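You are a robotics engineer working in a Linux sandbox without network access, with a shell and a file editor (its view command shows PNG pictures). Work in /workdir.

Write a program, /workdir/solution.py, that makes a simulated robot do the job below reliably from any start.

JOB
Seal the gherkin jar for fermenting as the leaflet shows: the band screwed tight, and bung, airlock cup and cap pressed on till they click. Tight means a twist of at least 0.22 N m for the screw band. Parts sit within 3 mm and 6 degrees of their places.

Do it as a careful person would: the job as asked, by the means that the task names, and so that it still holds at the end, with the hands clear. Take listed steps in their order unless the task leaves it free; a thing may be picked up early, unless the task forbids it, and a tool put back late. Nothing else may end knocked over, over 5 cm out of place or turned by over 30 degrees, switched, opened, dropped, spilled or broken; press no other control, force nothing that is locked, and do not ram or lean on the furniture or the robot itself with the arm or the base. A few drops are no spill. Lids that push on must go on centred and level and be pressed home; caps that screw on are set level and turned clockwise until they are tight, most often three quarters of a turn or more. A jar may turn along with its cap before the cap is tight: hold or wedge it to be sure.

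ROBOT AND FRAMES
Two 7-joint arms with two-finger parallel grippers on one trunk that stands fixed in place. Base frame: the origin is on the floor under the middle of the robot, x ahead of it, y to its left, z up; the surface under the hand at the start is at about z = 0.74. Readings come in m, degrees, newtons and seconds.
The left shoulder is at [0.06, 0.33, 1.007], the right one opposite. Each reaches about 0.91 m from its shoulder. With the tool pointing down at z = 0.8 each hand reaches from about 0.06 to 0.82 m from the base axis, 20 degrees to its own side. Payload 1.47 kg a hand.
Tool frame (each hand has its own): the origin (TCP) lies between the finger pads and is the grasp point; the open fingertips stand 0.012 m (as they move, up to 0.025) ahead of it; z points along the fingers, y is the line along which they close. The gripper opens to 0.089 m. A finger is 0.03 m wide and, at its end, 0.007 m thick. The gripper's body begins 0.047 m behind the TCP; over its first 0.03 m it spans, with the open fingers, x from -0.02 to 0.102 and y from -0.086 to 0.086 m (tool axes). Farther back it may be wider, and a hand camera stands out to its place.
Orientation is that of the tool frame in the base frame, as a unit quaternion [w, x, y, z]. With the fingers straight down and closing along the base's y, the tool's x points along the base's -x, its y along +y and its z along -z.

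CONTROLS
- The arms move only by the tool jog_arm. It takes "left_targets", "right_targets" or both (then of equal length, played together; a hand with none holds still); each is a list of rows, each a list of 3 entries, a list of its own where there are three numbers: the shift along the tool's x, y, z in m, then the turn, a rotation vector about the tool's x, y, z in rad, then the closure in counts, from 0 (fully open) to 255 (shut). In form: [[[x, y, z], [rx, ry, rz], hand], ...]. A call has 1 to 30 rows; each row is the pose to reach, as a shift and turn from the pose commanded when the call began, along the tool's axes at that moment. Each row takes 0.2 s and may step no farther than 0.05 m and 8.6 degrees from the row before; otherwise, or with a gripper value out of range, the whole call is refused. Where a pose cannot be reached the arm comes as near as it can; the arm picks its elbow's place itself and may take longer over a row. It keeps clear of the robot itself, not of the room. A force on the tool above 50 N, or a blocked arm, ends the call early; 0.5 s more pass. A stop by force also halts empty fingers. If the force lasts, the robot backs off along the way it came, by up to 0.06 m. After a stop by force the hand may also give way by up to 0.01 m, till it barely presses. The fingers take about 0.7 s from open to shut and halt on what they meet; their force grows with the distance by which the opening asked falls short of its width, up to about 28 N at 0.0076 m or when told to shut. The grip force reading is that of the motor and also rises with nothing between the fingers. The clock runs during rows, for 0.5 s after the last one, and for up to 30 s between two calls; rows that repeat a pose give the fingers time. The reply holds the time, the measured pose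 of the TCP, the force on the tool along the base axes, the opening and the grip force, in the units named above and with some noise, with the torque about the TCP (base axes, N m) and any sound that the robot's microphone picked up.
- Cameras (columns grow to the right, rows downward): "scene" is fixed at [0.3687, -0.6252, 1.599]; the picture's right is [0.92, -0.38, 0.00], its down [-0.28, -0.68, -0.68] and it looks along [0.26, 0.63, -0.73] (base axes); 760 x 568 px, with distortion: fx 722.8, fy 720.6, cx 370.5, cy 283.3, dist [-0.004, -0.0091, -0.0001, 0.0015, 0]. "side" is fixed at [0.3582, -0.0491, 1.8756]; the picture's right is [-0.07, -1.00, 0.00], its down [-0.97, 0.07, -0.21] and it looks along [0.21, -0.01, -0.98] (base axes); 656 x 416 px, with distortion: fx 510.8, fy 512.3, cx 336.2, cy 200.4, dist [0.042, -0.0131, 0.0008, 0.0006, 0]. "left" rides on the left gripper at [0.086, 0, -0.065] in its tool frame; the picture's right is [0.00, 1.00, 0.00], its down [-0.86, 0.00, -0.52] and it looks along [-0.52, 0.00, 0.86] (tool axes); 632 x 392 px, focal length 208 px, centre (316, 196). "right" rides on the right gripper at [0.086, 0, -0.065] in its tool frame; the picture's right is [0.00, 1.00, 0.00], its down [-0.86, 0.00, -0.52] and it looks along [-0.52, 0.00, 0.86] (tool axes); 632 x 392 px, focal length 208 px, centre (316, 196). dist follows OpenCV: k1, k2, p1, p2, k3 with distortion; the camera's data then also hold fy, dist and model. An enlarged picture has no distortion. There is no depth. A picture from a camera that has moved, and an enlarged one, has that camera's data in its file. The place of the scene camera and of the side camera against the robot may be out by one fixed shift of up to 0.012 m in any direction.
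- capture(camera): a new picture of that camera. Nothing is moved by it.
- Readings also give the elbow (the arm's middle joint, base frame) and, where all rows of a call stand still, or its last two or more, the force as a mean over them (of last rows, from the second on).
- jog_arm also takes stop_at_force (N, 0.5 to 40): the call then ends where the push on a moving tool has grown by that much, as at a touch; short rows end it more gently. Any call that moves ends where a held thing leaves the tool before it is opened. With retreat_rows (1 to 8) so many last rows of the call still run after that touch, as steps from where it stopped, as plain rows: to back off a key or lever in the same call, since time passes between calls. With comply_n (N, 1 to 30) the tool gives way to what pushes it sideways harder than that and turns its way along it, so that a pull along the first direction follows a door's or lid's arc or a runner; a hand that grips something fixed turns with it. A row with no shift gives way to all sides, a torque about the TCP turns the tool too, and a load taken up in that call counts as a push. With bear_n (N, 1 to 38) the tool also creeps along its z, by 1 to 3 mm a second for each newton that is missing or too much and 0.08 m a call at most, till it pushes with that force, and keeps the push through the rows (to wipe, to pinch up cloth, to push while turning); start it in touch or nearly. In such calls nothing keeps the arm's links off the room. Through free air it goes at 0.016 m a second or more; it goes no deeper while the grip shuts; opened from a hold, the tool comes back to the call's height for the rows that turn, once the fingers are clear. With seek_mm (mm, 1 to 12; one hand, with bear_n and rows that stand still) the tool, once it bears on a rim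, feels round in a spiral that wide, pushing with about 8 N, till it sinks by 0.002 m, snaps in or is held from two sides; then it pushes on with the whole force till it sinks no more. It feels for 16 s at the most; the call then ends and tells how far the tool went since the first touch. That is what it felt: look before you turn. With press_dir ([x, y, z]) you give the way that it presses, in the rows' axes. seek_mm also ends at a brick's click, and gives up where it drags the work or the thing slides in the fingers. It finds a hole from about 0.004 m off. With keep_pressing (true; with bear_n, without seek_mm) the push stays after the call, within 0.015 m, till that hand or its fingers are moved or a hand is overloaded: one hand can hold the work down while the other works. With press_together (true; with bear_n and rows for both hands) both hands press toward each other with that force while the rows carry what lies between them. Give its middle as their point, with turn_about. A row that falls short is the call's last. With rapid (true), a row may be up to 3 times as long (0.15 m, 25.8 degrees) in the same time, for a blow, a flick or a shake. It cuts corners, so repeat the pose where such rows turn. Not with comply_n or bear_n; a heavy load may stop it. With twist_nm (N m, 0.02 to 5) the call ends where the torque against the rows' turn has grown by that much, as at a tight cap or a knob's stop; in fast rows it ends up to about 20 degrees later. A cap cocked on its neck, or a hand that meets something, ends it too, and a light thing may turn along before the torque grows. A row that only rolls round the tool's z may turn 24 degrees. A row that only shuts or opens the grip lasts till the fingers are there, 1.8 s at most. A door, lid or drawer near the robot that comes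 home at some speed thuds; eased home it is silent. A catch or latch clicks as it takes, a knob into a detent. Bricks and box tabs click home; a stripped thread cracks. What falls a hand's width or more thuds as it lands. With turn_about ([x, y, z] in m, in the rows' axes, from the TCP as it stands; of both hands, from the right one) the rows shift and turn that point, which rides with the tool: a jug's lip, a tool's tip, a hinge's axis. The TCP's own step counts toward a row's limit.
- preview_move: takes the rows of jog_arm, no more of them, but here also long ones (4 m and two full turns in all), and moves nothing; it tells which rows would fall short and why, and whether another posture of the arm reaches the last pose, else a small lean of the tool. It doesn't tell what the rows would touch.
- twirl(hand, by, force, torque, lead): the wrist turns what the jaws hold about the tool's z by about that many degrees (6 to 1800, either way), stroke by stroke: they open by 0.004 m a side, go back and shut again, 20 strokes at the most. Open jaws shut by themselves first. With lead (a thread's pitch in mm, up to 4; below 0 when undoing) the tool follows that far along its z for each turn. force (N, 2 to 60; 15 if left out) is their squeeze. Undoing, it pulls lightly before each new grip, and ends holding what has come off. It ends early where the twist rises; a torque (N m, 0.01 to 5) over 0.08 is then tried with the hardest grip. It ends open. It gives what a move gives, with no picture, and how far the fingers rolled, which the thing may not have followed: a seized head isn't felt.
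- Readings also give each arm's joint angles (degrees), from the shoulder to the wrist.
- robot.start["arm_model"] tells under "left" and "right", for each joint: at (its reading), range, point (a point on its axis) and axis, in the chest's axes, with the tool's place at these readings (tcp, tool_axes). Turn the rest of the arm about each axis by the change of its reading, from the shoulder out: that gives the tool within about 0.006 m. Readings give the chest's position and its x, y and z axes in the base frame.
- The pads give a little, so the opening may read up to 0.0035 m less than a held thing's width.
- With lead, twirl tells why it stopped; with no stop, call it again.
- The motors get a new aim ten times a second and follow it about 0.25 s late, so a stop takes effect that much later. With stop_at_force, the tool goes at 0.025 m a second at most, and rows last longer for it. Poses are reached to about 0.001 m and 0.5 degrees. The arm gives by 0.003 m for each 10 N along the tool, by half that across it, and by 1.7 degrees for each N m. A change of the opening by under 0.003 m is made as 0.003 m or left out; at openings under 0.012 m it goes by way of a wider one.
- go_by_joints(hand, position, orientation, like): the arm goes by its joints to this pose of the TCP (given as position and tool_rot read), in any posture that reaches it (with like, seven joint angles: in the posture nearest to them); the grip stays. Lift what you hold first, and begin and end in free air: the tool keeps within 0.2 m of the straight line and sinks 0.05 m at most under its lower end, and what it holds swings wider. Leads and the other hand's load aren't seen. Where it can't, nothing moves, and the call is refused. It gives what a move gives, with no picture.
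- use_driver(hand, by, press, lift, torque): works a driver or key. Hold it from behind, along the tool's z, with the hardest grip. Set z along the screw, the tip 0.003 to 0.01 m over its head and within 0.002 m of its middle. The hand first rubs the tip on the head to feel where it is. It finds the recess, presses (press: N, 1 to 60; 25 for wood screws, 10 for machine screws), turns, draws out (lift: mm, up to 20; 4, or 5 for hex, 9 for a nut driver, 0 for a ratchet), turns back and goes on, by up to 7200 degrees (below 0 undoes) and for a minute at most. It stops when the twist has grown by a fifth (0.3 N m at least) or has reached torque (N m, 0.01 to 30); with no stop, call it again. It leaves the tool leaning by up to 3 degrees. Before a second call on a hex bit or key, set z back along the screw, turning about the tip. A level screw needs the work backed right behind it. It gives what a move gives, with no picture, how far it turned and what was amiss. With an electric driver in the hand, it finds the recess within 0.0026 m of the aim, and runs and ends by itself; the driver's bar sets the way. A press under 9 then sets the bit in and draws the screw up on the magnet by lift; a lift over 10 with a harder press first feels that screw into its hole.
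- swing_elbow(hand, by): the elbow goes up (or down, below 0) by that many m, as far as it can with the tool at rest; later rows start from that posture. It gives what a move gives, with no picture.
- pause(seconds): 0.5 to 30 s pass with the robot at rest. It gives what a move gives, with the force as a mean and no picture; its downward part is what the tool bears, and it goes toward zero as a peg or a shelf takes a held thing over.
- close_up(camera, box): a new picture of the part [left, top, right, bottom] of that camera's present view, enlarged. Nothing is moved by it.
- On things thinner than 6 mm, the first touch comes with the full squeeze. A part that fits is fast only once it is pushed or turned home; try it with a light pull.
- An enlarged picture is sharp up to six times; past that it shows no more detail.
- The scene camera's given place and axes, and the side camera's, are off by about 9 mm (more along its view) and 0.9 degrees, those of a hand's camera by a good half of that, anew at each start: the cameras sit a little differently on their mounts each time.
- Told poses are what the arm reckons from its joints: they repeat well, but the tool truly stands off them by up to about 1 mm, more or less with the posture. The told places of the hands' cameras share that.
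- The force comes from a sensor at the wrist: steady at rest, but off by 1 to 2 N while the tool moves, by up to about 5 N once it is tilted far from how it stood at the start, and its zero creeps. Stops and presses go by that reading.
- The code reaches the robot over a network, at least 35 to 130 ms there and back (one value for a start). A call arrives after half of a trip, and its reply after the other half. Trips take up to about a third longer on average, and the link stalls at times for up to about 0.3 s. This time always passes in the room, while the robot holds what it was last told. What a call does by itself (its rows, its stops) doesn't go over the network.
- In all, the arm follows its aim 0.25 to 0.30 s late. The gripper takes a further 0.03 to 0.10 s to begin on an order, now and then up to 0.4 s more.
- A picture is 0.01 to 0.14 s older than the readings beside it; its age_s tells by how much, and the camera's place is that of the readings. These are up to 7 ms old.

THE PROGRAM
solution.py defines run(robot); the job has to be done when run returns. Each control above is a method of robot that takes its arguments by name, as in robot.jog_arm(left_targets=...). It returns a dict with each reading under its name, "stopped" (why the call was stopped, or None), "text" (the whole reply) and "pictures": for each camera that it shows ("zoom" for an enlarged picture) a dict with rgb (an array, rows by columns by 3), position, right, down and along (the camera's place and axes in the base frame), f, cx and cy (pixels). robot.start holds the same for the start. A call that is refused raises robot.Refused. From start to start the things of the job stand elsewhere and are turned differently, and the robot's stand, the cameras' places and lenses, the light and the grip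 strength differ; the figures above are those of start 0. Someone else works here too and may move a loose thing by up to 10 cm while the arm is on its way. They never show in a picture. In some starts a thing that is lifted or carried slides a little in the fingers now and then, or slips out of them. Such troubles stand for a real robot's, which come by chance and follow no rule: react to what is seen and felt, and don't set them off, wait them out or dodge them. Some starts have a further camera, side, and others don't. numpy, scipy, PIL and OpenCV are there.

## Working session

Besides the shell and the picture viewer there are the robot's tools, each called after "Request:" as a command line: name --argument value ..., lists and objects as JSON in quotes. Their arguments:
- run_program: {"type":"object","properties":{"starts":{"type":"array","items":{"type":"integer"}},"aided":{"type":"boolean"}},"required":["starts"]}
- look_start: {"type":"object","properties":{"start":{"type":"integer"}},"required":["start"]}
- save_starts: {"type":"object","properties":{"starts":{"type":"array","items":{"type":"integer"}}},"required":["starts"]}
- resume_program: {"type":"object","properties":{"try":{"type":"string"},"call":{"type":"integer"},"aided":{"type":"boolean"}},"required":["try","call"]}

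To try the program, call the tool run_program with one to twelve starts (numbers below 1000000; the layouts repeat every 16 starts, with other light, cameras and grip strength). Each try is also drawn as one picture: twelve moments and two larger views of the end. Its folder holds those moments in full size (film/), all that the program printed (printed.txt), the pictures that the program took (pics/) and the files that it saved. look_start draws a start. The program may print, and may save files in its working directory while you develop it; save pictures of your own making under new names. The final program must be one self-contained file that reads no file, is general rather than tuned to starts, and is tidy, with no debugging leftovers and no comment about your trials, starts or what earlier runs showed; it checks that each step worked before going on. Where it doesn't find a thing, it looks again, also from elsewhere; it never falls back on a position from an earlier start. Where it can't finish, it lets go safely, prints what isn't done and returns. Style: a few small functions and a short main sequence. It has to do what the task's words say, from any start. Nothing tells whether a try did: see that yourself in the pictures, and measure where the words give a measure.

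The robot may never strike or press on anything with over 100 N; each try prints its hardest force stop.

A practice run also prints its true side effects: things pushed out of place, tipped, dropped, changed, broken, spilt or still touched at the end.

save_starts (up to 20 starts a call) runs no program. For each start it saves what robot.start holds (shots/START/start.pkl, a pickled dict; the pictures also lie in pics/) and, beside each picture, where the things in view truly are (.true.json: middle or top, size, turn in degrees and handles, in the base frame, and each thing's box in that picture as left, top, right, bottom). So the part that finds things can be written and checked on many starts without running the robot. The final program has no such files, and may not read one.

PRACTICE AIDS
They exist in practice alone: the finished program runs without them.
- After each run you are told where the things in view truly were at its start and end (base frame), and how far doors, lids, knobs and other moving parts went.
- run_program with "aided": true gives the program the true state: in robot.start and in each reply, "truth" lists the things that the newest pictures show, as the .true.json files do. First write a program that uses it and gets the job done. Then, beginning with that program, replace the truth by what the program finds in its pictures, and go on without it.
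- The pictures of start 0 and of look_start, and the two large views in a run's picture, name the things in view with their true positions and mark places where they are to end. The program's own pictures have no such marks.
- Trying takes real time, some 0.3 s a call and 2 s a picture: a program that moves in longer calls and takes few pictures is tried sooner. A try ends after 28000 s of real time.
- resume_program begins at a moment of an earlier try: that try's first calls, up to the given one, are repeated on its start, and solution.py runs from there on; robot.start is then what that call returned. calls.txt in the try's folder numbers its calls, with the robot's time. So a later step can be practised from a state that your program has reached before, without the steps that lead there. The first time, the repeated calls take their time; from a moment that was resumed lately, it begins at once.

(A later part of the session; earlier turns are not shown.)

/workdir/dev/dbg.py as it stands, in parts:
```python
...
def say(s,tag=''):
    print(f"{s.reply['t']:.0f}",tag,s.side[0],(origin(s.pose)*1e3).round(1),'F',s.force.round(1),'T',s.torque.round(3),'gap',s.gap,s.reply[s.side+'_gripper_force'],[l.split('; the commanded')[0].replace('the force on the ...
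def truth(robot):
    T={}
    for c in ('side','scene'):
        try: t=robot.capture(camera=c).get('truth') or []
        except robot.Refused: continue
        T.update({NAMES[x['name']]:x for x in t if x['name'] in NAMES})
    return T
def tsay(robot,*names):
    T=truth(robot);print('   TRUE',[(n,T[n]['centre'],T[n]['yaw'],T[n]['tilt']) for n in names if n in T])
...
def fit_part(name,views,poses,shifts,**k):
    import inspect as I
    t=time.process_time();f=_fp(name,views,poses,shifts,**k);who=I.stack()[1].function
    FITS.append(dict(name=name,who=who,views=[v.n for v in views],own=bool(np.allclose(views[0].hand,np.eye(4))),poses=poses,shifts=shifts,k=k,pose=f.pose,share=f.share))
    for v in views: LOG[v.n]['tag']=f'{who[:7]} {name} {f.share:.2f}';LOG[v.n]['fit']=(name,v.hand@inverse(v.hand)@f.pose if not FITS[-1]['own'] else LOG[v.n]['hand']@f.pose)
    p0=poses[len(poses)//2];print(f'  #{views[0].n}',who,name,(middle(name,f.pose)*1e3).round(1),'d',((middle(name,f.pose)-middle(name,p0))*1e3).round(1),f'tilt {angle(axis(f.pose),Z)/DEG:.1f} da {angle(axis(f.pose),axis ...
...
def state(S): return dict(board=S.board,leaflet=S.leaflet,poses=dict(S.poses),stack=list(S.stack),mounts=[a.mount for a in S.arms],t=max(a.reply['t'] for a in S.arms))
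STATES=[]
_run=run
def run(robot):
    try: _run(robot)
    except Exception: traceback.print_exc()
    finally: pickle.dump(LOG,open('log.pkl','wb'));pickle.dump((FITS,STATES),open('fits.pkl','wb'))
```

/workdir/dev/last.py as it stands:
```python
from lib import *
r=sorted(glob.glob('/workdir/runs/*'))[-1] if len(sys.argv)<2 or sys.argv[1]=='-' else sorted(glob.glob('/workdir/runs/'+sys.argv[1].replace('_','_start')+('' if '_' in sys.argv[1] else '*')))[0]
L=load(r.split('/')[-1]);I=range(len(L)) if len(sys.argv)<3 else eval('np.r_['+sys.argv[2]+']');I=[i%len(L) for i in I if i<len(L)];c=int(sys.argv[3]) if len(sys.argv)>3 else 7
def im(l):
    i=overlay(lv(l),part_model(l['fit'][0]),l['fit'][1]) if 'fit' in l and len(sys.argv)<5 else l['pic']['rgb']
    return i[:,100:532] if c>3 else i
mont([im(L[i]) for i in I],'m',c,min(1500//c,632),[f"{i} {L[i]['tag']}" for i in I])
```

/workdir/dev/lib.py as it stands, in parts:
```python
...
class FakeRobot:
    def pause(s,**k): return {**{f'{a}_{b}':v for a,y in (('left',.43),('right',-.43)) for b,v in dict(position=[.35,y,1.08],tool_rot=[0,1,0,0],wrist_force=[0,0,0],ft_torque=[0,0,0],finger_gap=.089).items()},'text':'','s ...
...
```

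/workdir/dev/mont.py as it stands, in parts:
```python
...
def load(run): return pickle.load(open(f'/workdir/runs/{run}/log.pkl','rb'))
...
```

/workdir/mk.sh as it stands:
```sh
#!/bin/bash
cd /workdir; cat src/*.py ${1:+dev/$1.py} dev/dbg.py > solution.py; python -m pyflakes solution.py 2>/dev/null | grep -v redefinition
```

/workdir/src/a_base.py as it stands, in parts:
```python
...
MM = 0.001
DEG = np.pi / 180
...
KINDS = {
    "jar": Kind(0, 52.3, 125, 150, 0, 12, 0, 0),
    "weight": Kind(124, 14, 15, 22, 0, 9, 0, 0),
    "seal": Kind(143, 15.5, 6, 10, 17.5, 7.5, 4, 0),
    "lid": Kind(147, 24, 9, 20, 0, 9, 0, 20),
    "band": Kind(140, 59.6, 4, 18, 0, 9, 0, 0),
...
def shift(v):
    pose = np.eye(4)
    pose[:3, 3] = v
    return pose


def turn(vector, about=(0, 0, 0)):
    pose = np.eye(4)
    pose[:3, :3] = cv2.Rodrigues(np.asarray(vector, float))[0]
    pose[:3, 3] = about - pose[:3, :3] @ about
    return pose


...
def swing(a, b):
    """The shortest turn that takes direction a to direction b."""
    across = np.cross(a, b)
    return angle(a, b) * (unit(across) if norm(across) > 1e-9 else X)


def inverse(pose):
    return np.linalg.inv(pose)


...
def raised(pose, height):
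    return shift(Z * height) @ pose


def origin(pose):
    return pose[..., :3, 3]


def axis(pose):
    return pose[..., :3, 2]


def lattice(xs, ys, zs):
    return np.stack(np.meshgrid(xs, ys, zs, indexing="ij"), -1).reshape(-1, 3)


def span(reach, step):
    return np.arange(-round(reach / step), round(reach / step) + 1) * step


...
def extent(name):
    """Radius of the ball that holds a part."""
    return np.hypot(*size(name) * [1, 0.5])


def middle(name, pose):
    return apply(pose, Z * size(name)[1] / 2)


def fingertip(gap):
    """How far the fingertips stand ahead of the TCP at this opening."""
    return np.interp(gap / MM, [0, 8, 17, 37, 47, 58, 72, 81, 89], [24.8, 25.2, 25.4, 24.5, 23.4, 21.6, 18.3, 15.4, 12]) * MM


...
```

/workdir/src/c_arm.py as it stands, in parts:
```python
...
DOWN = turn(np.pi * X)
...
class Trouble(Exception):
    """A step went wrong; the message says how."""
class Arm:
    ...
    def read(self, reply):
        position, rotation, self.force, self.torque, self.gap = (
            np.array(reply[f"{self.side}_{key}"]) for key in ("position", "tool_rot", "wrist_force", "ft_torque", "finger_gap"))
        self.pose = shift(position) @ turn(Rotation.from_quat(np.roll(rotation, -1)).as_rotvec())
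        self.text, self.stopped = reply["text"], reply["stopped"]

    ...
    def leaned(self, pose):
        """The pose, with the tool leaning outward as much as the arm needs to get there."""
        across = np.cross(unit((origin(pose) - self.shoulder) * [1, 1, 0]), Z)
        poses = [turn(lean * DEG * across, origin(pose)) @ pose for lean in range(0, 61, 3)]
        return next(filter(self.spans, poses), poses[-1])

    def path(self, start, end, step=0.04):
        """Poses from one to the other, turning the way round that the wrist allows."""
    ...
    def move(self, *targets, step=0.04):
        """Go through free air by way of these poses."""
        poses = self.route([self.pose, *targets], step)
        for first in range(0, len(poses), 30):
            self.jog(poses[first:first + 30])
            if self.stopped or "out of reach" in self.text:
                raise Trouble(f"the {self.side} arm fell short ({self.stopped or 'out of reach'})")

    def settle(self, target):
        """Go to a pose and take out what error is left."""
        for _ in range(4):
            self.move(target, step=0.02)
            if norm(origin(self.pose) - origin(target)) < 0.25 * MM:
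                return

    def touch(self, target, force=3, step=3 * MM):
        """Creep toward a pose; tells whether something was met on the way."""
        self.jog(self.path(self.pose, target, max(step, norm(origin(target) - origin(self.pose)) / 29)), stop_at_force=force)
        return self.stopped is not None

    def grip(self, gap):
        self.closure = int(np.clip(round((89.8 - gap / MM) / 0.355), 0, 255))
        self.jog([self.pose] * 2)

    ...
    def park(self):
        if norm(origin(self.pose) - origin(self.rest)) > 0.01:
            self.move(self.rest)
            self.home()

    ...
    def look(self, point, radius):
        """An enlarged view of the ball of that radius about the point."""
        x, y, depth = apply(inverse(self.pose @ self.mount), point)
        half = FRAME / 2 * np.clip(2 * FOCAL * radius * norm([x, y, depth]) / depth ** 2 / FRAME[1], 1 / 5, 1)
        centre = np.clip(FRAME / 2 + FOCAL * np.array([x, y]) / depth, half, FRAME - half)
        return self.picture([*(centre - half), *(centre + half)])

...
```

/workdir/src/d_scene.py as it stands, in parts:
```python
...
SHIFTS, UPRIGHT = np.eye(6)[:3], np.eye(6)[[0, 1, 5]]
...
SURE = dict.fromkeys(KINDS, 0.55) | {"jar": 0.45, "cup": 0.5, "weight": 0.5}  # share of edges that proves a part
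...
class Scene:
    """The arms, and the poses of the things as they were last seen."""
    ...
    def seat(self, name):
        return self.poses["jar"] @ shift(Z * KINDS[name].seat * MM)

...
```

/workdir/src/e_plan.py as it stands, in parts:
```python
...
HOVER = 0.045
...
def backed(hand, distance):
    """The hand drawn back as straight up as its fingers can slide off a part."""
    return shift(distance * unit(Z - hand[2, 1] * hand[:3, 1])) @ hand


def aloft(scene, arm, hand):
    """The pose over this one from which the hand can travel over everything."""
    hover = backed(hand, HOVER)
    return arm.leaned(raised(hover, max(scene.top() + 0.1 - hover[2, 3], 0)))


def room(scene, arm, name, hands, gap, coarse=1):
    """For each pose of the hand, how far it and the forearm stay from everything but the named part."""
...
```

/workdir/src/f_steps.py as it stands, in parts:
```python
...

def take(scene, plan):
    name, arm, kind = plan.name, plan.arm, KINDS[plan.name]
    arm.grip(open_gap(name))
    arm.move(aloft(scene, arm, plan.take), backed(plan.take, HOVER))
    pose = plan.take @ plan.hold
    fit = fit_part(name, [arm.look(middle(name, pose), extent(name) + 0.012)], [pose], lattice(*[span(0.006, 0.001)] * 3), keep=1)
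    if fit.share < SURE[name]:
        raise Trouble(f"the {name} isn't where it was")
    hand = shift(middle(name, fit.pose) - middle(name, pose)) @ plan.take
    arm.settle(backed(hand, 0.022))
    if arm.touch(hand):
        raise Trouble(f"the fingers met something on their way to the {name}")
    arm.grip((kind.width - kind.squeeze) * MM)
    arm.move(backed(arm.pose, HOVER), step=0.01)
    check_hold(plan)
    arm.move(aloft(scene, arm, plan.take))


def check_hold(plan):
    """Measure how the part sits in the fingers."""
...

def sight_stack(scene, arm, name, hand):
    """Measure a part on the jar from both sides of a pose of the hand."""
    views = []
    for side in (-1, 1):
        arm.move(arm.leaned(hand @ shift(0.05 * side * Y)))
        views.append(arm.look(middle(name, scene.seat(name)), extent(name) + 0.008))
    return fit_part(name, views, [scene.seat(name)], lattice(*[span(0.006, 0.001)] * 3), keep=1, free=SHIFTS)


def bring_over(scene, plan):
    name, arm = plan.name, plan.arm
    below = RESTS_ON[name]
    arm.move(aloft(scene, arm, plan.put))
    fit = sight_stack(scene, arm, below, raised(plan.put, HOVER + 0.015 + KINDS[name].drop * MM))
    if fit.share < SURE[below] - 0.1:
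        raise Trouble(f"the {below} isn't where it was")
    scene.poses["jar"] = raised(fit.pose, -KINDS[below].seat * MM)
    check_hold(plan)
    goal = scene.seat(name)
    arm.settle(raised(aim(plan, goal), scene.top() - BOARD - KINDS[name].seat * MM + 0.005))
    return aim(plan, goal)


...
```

View /workdir/pics/m.png

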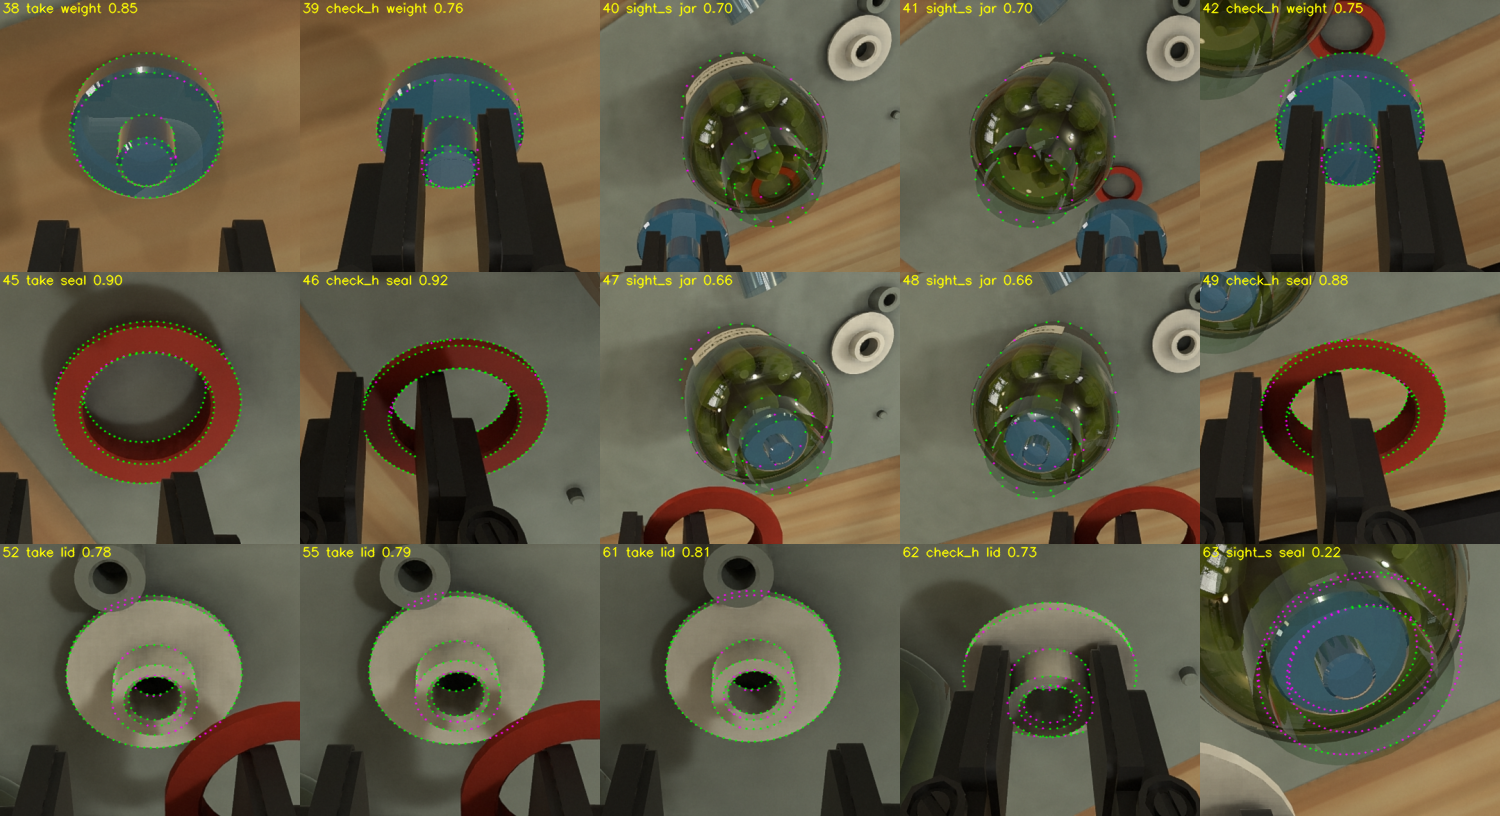

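```bash
cd /workdir && awk '$2>219 && $2<227' runs/016_start13/calls.txt; python - <<'E'
s=open('/workdir/src/f_steps.py').read()
a=s.index('def sight_stack');b=s.index('def bring_over')
s=s[:a]+s[b:]
s=s.replace('''def take(scene''','''def sight(scene, arm, name, pose, hand, free=np.eye(6)):
    """Measure a part from two places near a pose of the hand."""
    spots = [hand @ shift(step) for step in (-0.05 * Y, 0.05 * Y, 0.05 * X, -0.03 * X, 0 * X)]
    spots = [arm.leaned(raised(spot, max(hand[2, 3] - spot[2, 3], 0))) for spot in spots]
    spots = [spot for spot in spots if room(scene, arm, None, arm.path(hand, spot, 0.02), round(float(arm.gap), 3)).min() > 3 * MM]
    views = []
    for spot in spots[:2] or [hand]:
        arm.move(hand, spot)
        views.append(arm.look(middle(name, pose), extent(name) + 0.01))
    arm.move(hand)
    fit = fit_part(name, views, [pose], lattice(*[span(0.007, 0.001)] * 3), keep=1, free=free)
    if fit.share < SURE[name] - 0.1:
        raise Trouble(f"the {name} isn't where it was")
    return fit.pose


def take(scene''')
a=s.index('    fit = fit_part(name, [arm.look(middle(name, pose)');b=s.index('    arm.settle(backed(hand')
s=s[:a]+'''    seen = sight(scene, arm, name, pose, backed(plan.take, HOVER))
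    hand = shift(middle(name, seen) - middle(name, pose)) @ turn(swing(axis(pose), axis(seen)), middle(name, pose)) @ plan.take
'''+s[b:]
a=s.index('    arm.move(aloft(scene, arm, plan.put))');b=s.index('    check_hold(plan)\n    goal')
s=s[:a]+'''    over = arm.leaned(raised(plan.put, HOVER + 0.015 + KINDS[name].drop * MM))
    arm.move(aloft(scene, arm, plan.put), over)
    scene.poses["jar"] = raised(sight(scene, arm, below, scene.seat(below), over, SHIFTS), -KINDS[below].seat * MM)
'''+s[b:]
open('/workdir/src/f_steps.py','w').write(s)
s=open('/workdir/dev/dbg.py').read()
s=s.replace("LOG=[];","_out=open('out.txt','w');_print=print\ndef print(*a): _print(*a,file=_out,flush=True)\nLOG=[];").replace("traceback.print_exc()","print(traceback.format_exc()[-700:]);_print(traceback.format_exc()[-150:])")
s=s.replace("STATES=[]","""STATES=[]
def restore(robot,run,i=-1):
    S=Scene(robot);d=pickle.load(open(f'/workdir/runs/{run}/fits.pkl','rb'))[1][i];S.board,S.leaflet,S.poses,S.stack=d['board'],d['leaflet'],d['poses'],d['stack']
    for a,m in zip(S.arms,d['mounts']): a.mount=m
    return S
_grip=Arm.grip
def _g(s,gap):
    _grip(s,gap)
    if s.gap>gap+.002: say(s,'grip')
Arm.grip=_g
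def cnt(gap): return int(round((89.8-gap)/.355))""")
open('/workdir/dev/dbg.py','w').write(s)
s=open('/workdir/dev/x3.py').read()
s=s[:s.index('def run')];open('/workdir/dev/x0.py','w').write(s+'''
def watch(S,B,z):
    J=origin(S.poses['jar']);Rr=turn(-B.sign*65*DEG*Z)@DOWN@turn(90*DEG*Y);B.move(shift(np.array([*J[:2],z])-axis(Rr)*.14-Z*.07)@Rr)
    return lambda r=.045: B.look(np.array([*J[:2],z]),r)
''')
E
sed -i 's/${1:+dev\/$1.py}/${1:+dev\/x0.py dev\/$1.py}/' mk.sh
cat > dev/x3.py <<'E'
def run(robot):
    S=restore(robot,'016_start13',1);R,A=S.arms;A.closure=cnt(8);g=A.pose.copy();g[2,3]=.9295;w=watch(S,R,.91);w()
    for f in (3,8,15): A.touch(raised(g,-.005),f,MM);say(A,f'set{f}');w()
    for gp in (18,21,24,27): A.grip(gp*MM);say(A,'open');w()
    A.move(raised(A.pose,.008));w();A.move(raised(A.pose,.02));w();tsay(robot,'seal')
E
./mk.sh x3
```

```text
152 219.2 s jog_arm
153 220.1 s jog_arm
154 220.9 s jog_arm
155 221.8 s jog_arm
156 223.4 s jog_arm
157 224.7 s jog_arm
158 225.9 s jog_arm
```

Request:
resume_program --try "runs/016_start13" --call 155 --aided true

```text
start 13: the program ran to its end; ended at 244 s after 24 calls; force stops 0; side effects: pickle seal is still touched; picture: runs/017_start13/film.png
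truly, at the start (base frame, m): gherkin jar middle [0.625, 0.053, 0.829], turned 93.0 degrees; pickle weight middle [0.441, 0.197, 0.751], turned -146.0 degrees; rubber jar seal middle [0.524, 0.051, 0.759], turned -147.0 degrees; holed jar lid middle [0.619, -0.061, 0.764], turned -149.0 degrees; airlock bell middle [0.686, -0.207, 0.777], turned -30.0 degrees; screw band middle [0.675, 0.305, 0.763], turned -68.0 degrees; rubber bung middle [0.448, -0.129, 0.75], turned 64.0 degrees; airlock cup middle [0.734, 0.016, 0.771], turned 153.0 degrees; airlock cap middle [0.546, -0.199, 0.761], turned -54.0 degrees
truly, at the end (base frame, m): gherkin jar middle [0.626, 0.053, 0.829], turned 93.0 degrees; pickle weight middle [0.626, 0.052, 0.889], turned -157.0 degrees; rubber jar seal middle [0.625, 0.046, 0.937], turned 132.0 degrees; holed jar lid middle [0.619, -0.061, 0.764], turned -149.0 degrees; airlock bell middle [0.686, -0.207, 0.777], turned -30.0 degrees; screw band middle [0.675, 0.305, 0.763], turned -68.0 degrees; rubber bung middle [0.448, -0.129, 0.75], turned 64.0 degrees; airlock cup middle [0.734, 0.019, 0.771], turned 96.0 degrees; airlock cap middle [0.546, -0.199, 0.761], turned -54.0 degrees; pickling board middle [0.61, 0.05, 0.755], turned -90.0 degrees; fermenting jar leaflet middle [0.863, -0.249, 0.873], turned -89.0 degrees
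```

```bash
cd /workdir && cat runs/017*/out.txt; python dev/last.py - 0:20 5
```

```text
231 set3 l [632.6  68.4 934.4] F [ 0.1 -0.1  0.4] T [-0.02  0.05  0.  ] gap 0.0153 28.1 ['stopped in row 10 (left hand): touch']
234 set8 l [632.3  68.4 934.2] F [-0.1  0.4  0.6] T [-0.02  0.02  0.01] gap 0.0153 28.2 ['stopped in row 7 (left hand): touch']
237 set15 l [632.5  68.4 934.1] F [-2.2  1.4  1.1] T [ 0.02  0.1  -0.02] gap 0.0153 27.9 ['stopped in row 10 (left hand): touch']
238 open l [633.   69.6 934.5] F [-0.4  2.1  2.6] T [-0.02  0.05  0.  ] gap 0.018 0.1 []
239 open l [632.9  69.3 934.2] F [0.2 2.1 0.9] T [0.01 0.   0.02] gap 0.0207 0.1 []
240 open l [632.9  69.5 934.5] F [0.4 1.9 0.8] T [0.01 0.01 0.02] gap 0.024 0.1 []
242 open l [632.8  68.9 934. ] F [-0.1  2.2  1.6] T [ 0.03  0.01 -0.01] gap 0.0267 0.1 []
   TRUE [('seal', [0.625, 0.046, 0.937], 132.0, 4)]
```

View /workdir/pics/m.png

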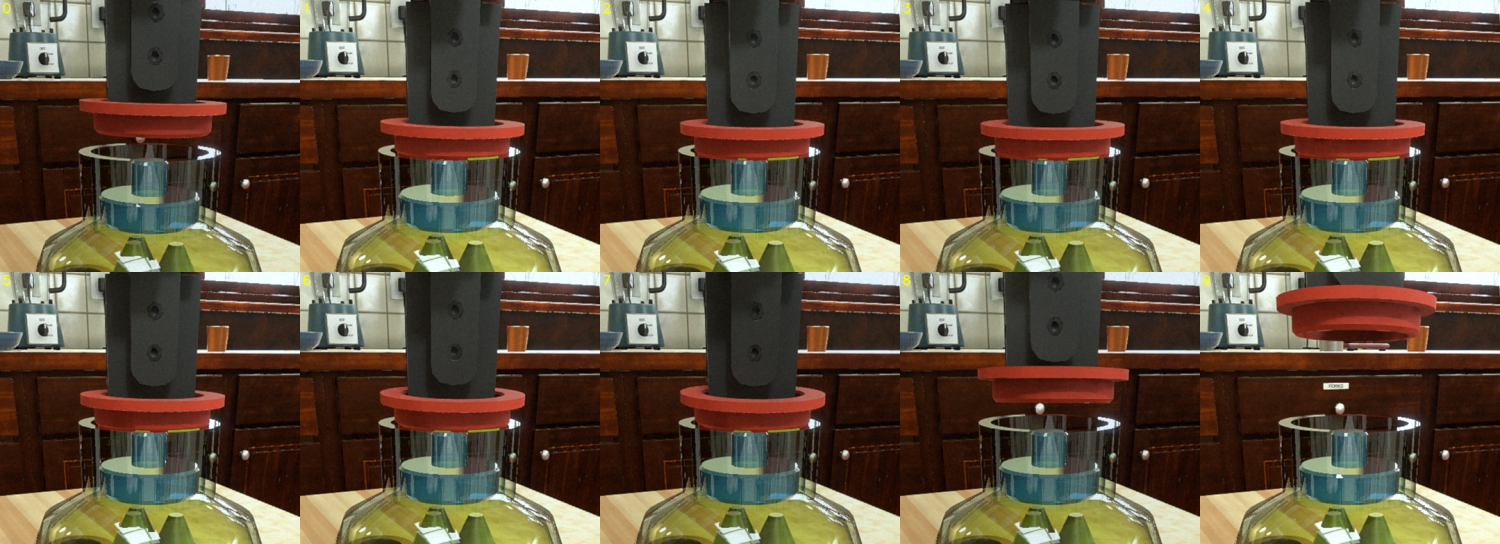

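```bash
cd /workdir && awk '$2>183 && $2<200' runs/016_start13/calls.txt | head -12; cat > dev/x3.py <<'E'
def trial(S,A,n,low,aside,pitch,op,cl,spin):
    t=truth(A.robot)[n];P=shift([*t['centre'][:2],t['foot_top_z'][0]]);reach=np.interp(pitch,[0,15,45],[-15.5,-8,0])*MM
    G=turn(spin*DEG*Z)@shift([reach,aside*MM,low*MM])@DOWN@turn(pitch*DEG*Y)@shift([.0155,0,-fingertip(cl*MM)])
    print('TRIAL',n,low,aside,pitch,op,cl);A.grip(op*MM);A.move(raised(P@G,.06));P=sight(S,A,n,P,raised(P@G,.06),SHIFTS);A.settle(raised(P@G,.015));A.touch(P@G);A.grip(cl*MM);say(A,'closed');TAG[0]=f'{n} {aside} {pitch} {cl}'
    h=inverse(G);A.look(middle(n,A.pose@h),.04);A.move(raised(A.pose,.02),step=.005);tsay(A.robot,n);A.robot.pause(seconds=10);tsay(A.robot,n);A.look(middle(n,A.pose@h),.04);A.touch(P@G);A.grip(op*MM);A.move(raised(A.pose,.015),step=.005);tsay(A.robot,n);A.move(raised(A.pose,.04))
def run(robot):
    S=restore(robot,'016_start13',1);R,A=S.arms
    R.move(shift([.546,-.199,1.0])@DOWN)
    for cl in (38,35,30): trial(S,R,'cap',2,0,0,52,cl,-40)
    R.move(raised(R.pose,.2));R.park()
    A.move(shift([.52,.05,1.0])@turn(75*DEG*Z)@DOWN)
    for a in ((1.5,0,0,62,50),(1.5,0,0,62,46),(2,21,25,22,5),(4,17.5,0,26,15),(4,17.5,0,26,14)): trial(S,A,'seal',*a,100)
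E
./mk.sh x3
```

```text
125 185.9 s jog_arm
126 187.8 s go_by_joints
127 187.9 s capture
128 188.0 s capture
129 190.5 s jog_arm
130 190.7 s close_up
131 192.3 s jog_arm
132 192.5 s close_up
133 193.6 s preview_move
134 194.9 s jog_arm
135 199.9 s jog_arm
```

```bash
cd /workdir && ls && ls src dev && wc -l src/*.py && cat src/a_base.py
```

```text
dev
mk.sh
pics
runs
shots
solution.py
src
start0
t1.py
dev:
base0.py
boards.pkl
cal.pkl
cal.py
cal2.pkl
cal2.py
dbg.py
e1.py
e2.py
e3.py
e4.py
e5.py
e6.py
e7.py
e8.py
f1.pkl
f1.py
f2.pkl
f2.py
f3.py
g1.py
g2.py
g3.py
g4.py
g5.py
last.py
lib.py
mont.py
prof.py
x0.py
x1.py
x2.py
x3.py

src:
a_base.py
b_vision.py
c_arm.py
d_scene.py
e_plan.py
f_steps.py
  182 src/a_base.py
  191 src/b_vision.py
  152 src/c_arm.py
  166 src/d_scene.py
   99 src/e_plan.py
   65 src/f_steps.py
  855 total
"""Seal the gherkin jar: weight, seal, lid, band, bung, airlock cup, bell and cap, in that order.

Lengths are in metres unless a table says mm. A pose is a 4 x 4 matrix. Every part is round: its
frame has the origin in the middle of its underside and z along its axis, upward once fitted.
"""
from collections import namedtuple
from copy import copy
from dataclasses import dataclass
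from functools import cached_property, lru_cache
from itertools import product

import cv2
import numpy as np
from scipy import ndimage
from scipy.spatial import cKDTree
from scipy.spatial.transform import Rotation

MM = 0.001
DEG = np.pi / 180
X, Y, Z = np.eye(3)
TABLE, BOARD = 0.740, 0.754

# Half cross-sections: (radius, height) in mm, counter-clockwise round the material.
PROFILES = {
    "jar": [(0, 0), (46, 0), (49, 4), (49, 95), (42.1, 115), (26.15, 125), (26.15, 150), (22, 150), (22, 124), (0, 124)],
    "weight": [(0, 0), (17.8, 0), (19.45, 1.9), (19.45, 9.55), (18.45, 11), (7, 11), (7, 22), (6, 23), (0, 23)],
    "seal": [(17.95, 0), (20.3, 0), (21.4, 1), (21.4, 7), (26, 7), (26, 10), (18.65, 10), (17.95, 9.15)],
    "lid": [(12, 0), (16.8, 0), (16.8, 6), (26, 6), (26, 9), (12, 9), (12, 20), (8.65, 20), (7.4, 18.8), (7.4, 6), (12, 6)],
    "band": [(27.5, 0), (29.8, 0), (29.8, 18), (19.4, 18), (19.4, 15.9), (27.5, 15.9)],
    "bung": [(4.3, 0), (6.4, 0), (7.1, 1), (7.1, 10), (11.5, 10), (11.5, 20), (5.85, 20), (4.3, 18.55)],
    "cup": [(0, 0), (4, 0), (4, 16), (7, 16), (7, 28), (16.85, 28), (16.85, 52.2), (17.3, 52.2), (17.3, 53.3),
            (16.85, 53.3), (16.85, 82), (15, 82), (15, 31), (0, 31)],
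    "bell": [(8.5, 0), (11, 0), (11, 44.75), (10, 46), (0, 46), (0, 43), (8.5, 43)],
    "cap": [(17.5, 0), (20.15, 0), (20.15, 12.75), (19.2, 14), (0, 14), (0, 11), (17.5, 11)],
}

# seat: height over the jar's foot once fitted. width, low, high: where the pads take it; aside: how far
# off its axis. squeeze: how much less the jaws are asked to open. drop: how far over its seat it may
# be let go. All in mm. lean: the most that the tool may lean while fitting it, in degrees.
Kind = namedtuple("Kind", "seat width low high aside squeeze drop lean")
KINDS = {
    "jar": Kind(0, 52.3, 125, 150, 0, 12, 0, 0),
    "weight": Kind(124, 14, 15, 22, 0, 9, 0, 0),
    "seal": Kind(143, 15.5, 6, 10, 17.5, 7.5, 4, 0),
    "lid": Kind(147, 24, 9, 20, 0, 9, 0, 20),
    "band": Kind(140, 59.6, 4, 18, 0, 9, 0, 0),
    "bung": Kind(157, 23, 10, 20, 0, 7, 0, 30),
    "cup": Kind(161, 33.7, 30, 80, 0, 9, 0, 100),
    "bell": Kind(192, 22, 10, 45, 0, 9, 15, 45),
    "cap": Kind(232, 40.3, 0, 13, 0, 5, 0, 30),
}


# ---------------------------------------------------------------- geometry

def norm(v):
    return np.linalg.norm(v, axis=-1)


def unit(v):
    return np.asarray(v) / (norm(v)[..., None] + 1e-12)


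def angle(a, b):
    return np.arccos(np.clip(a @ b, -1, 1))


def shift(v):
    pose = np.eye(4)
    pose[:3, 3] = v
    return pose


def turn(vector, about=(0, 0, 0)):
    pose = np.eye(4)
    pose[:3, :3] = cv2.Rodrigues(np.asarray(vector, float))[0]
    pose[:3, 3] = about - pose[:3, :3] @ about
    return pose


def turn_vector(pose):
    return Rotation.from_matrix(pose[:3, :3]).as_rotvec()


def swing(a, b):
    """The shortest turn that takes direction a to direction b."""
    across = np.cross(a, b)
    return angle(a, b) * (unit(across) if norm(across) > 1e-9 else X)


def inverse(pose):
    return np.linalg.inv(pose)


def apply(pose, points):
    return np.asarray(points) @ pose[:3, :3].T + pose[:3, 3]


def raised(pose, height):
    return shift(Z * height) @ pose


def origin(pose):
    return pose[..., :3, 3]


def axis(pose):
    return pose[..., :3, 2]


def lattice(xs, ys, zs):
    return np.stack(np.meshgrid(xs, ys, zs, indexing="ij"), -1).reshape(-1, 3)


def span(reach, step):
    return np.arange(-round(reach / step), round(reach / step) + 1) * step


# ---------------------------------------------------------------- shapes

def size(name):
    """Radius and height of a part."""
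    return np.max(PROFILES[name], 0) * MM


def extent(name):
    """Radius of the ball that holds a part."""
    return np.hypot(*size(name) * [1, 0.5])


def middle(name, pose):
    return apply(pose, Z * size(name)[1] / 2)


def fingertip(gap):
    """How far the fingertips stand ahead of the TCP at this opening."""
    return np.interp(gap / MM, [0, 8, 17, 37, 47, 58, 72, 81, 89], [24.8, 25.2, 25.4, 24.5, 23.4, 21.6, 18.3, 15.4, 12]) * MM


def hand_boxes(gap):
    """The hand as boxes (low and high corner) in the tool frame: fingers, ribs, knuckles, links, body, camera."""
    g, t = gap / 2 / MM, fingertip(gap) / MM
    side = np.array([[(-15.5, g, t - 39), (15.5, g + 7.2, t)], [(-8, g + 7, t - 40), (8, g + 14, t - 11)],
                     [(-14, g + 3, t - 58), (14, g + 24, t - 39)], [(-14, g + 3, -85), (14, 47 + 0.9 * g, t - 56)]])
    mirrored = np.sort(side * [1, -1, 1], 1)
    rest = [[(-24, -50, -85), (26, 50, -46)], [(-40, -52, -165), (40, 52, -85)],
            [(-60, -19, -128), (-30, 19, -84)], [(70, -14, -102), (108, 14, -62)], [(40, -6, -140), (80, 6, -95)]]
    return np.concatenate([np.stack([side, mirrored], 1).reshape(-1, 2, 3), rest]) * MM


@lru_cache(None)
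def hand_points(gap, coarse=1):
    """Points all over the hand (tool frame), and the room that each has to keep."""
    points, room = [], []
    for number, (low, high) in enumerate(hand_boxes(gap)):
        spacing, margin = (4 * MM, 0) if number < 4 else (11 * MM, 6 * MM)
        grid = lattice(*[np.linspace(a, b, int((b - a) / spacing / coarse) + 2) for a, b in zip(low, high)])
        points.extend(grid[((grid == low) | (grid == high)).any(1)])
        room.extend([margin] * (len(points) - len(room)))
    return np.array(points), np.array(room)


@lru_cache(None)
def distance_map(name):
    """Signed distances to a part over its half cross-section, in cells of a quarter mm from 20 mm under it."""
    cells = np.zeros((760, 280), np.uint8)
    cv2.fillPoly(cells, [np.rint(np.add(PROFILES[name], [0, 20]) * 4).astype(np.int32)], 1)
    return (ndimage.distance_transform_edt(1 - cells) - ndimage.distance_transform_edt(cells)) * MM / 4


def part_distance(name, points):
    """How far points (part frame) are outside a part."""
    rows, columns = points[..., 2] * 4 / MM + 80.5, np.hypot(points[..., 0], points[..., 1]) * 4 / MM + 0.5
    row, column = np.clip(rows, 0, 759), np.minimum(columns, 279)
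    return distance_map(name)[row.astype(int), column.astype(int)] + np.hypot(rows - row, columns - column) * MM / 4


def box_distance(points, low, high):
    beyond = np.maximum(np.subtract(low, points), points - high)
    return norm(np.maximum(beyond, 0)) + np.minimum(beyond.max(-1), 0)
```

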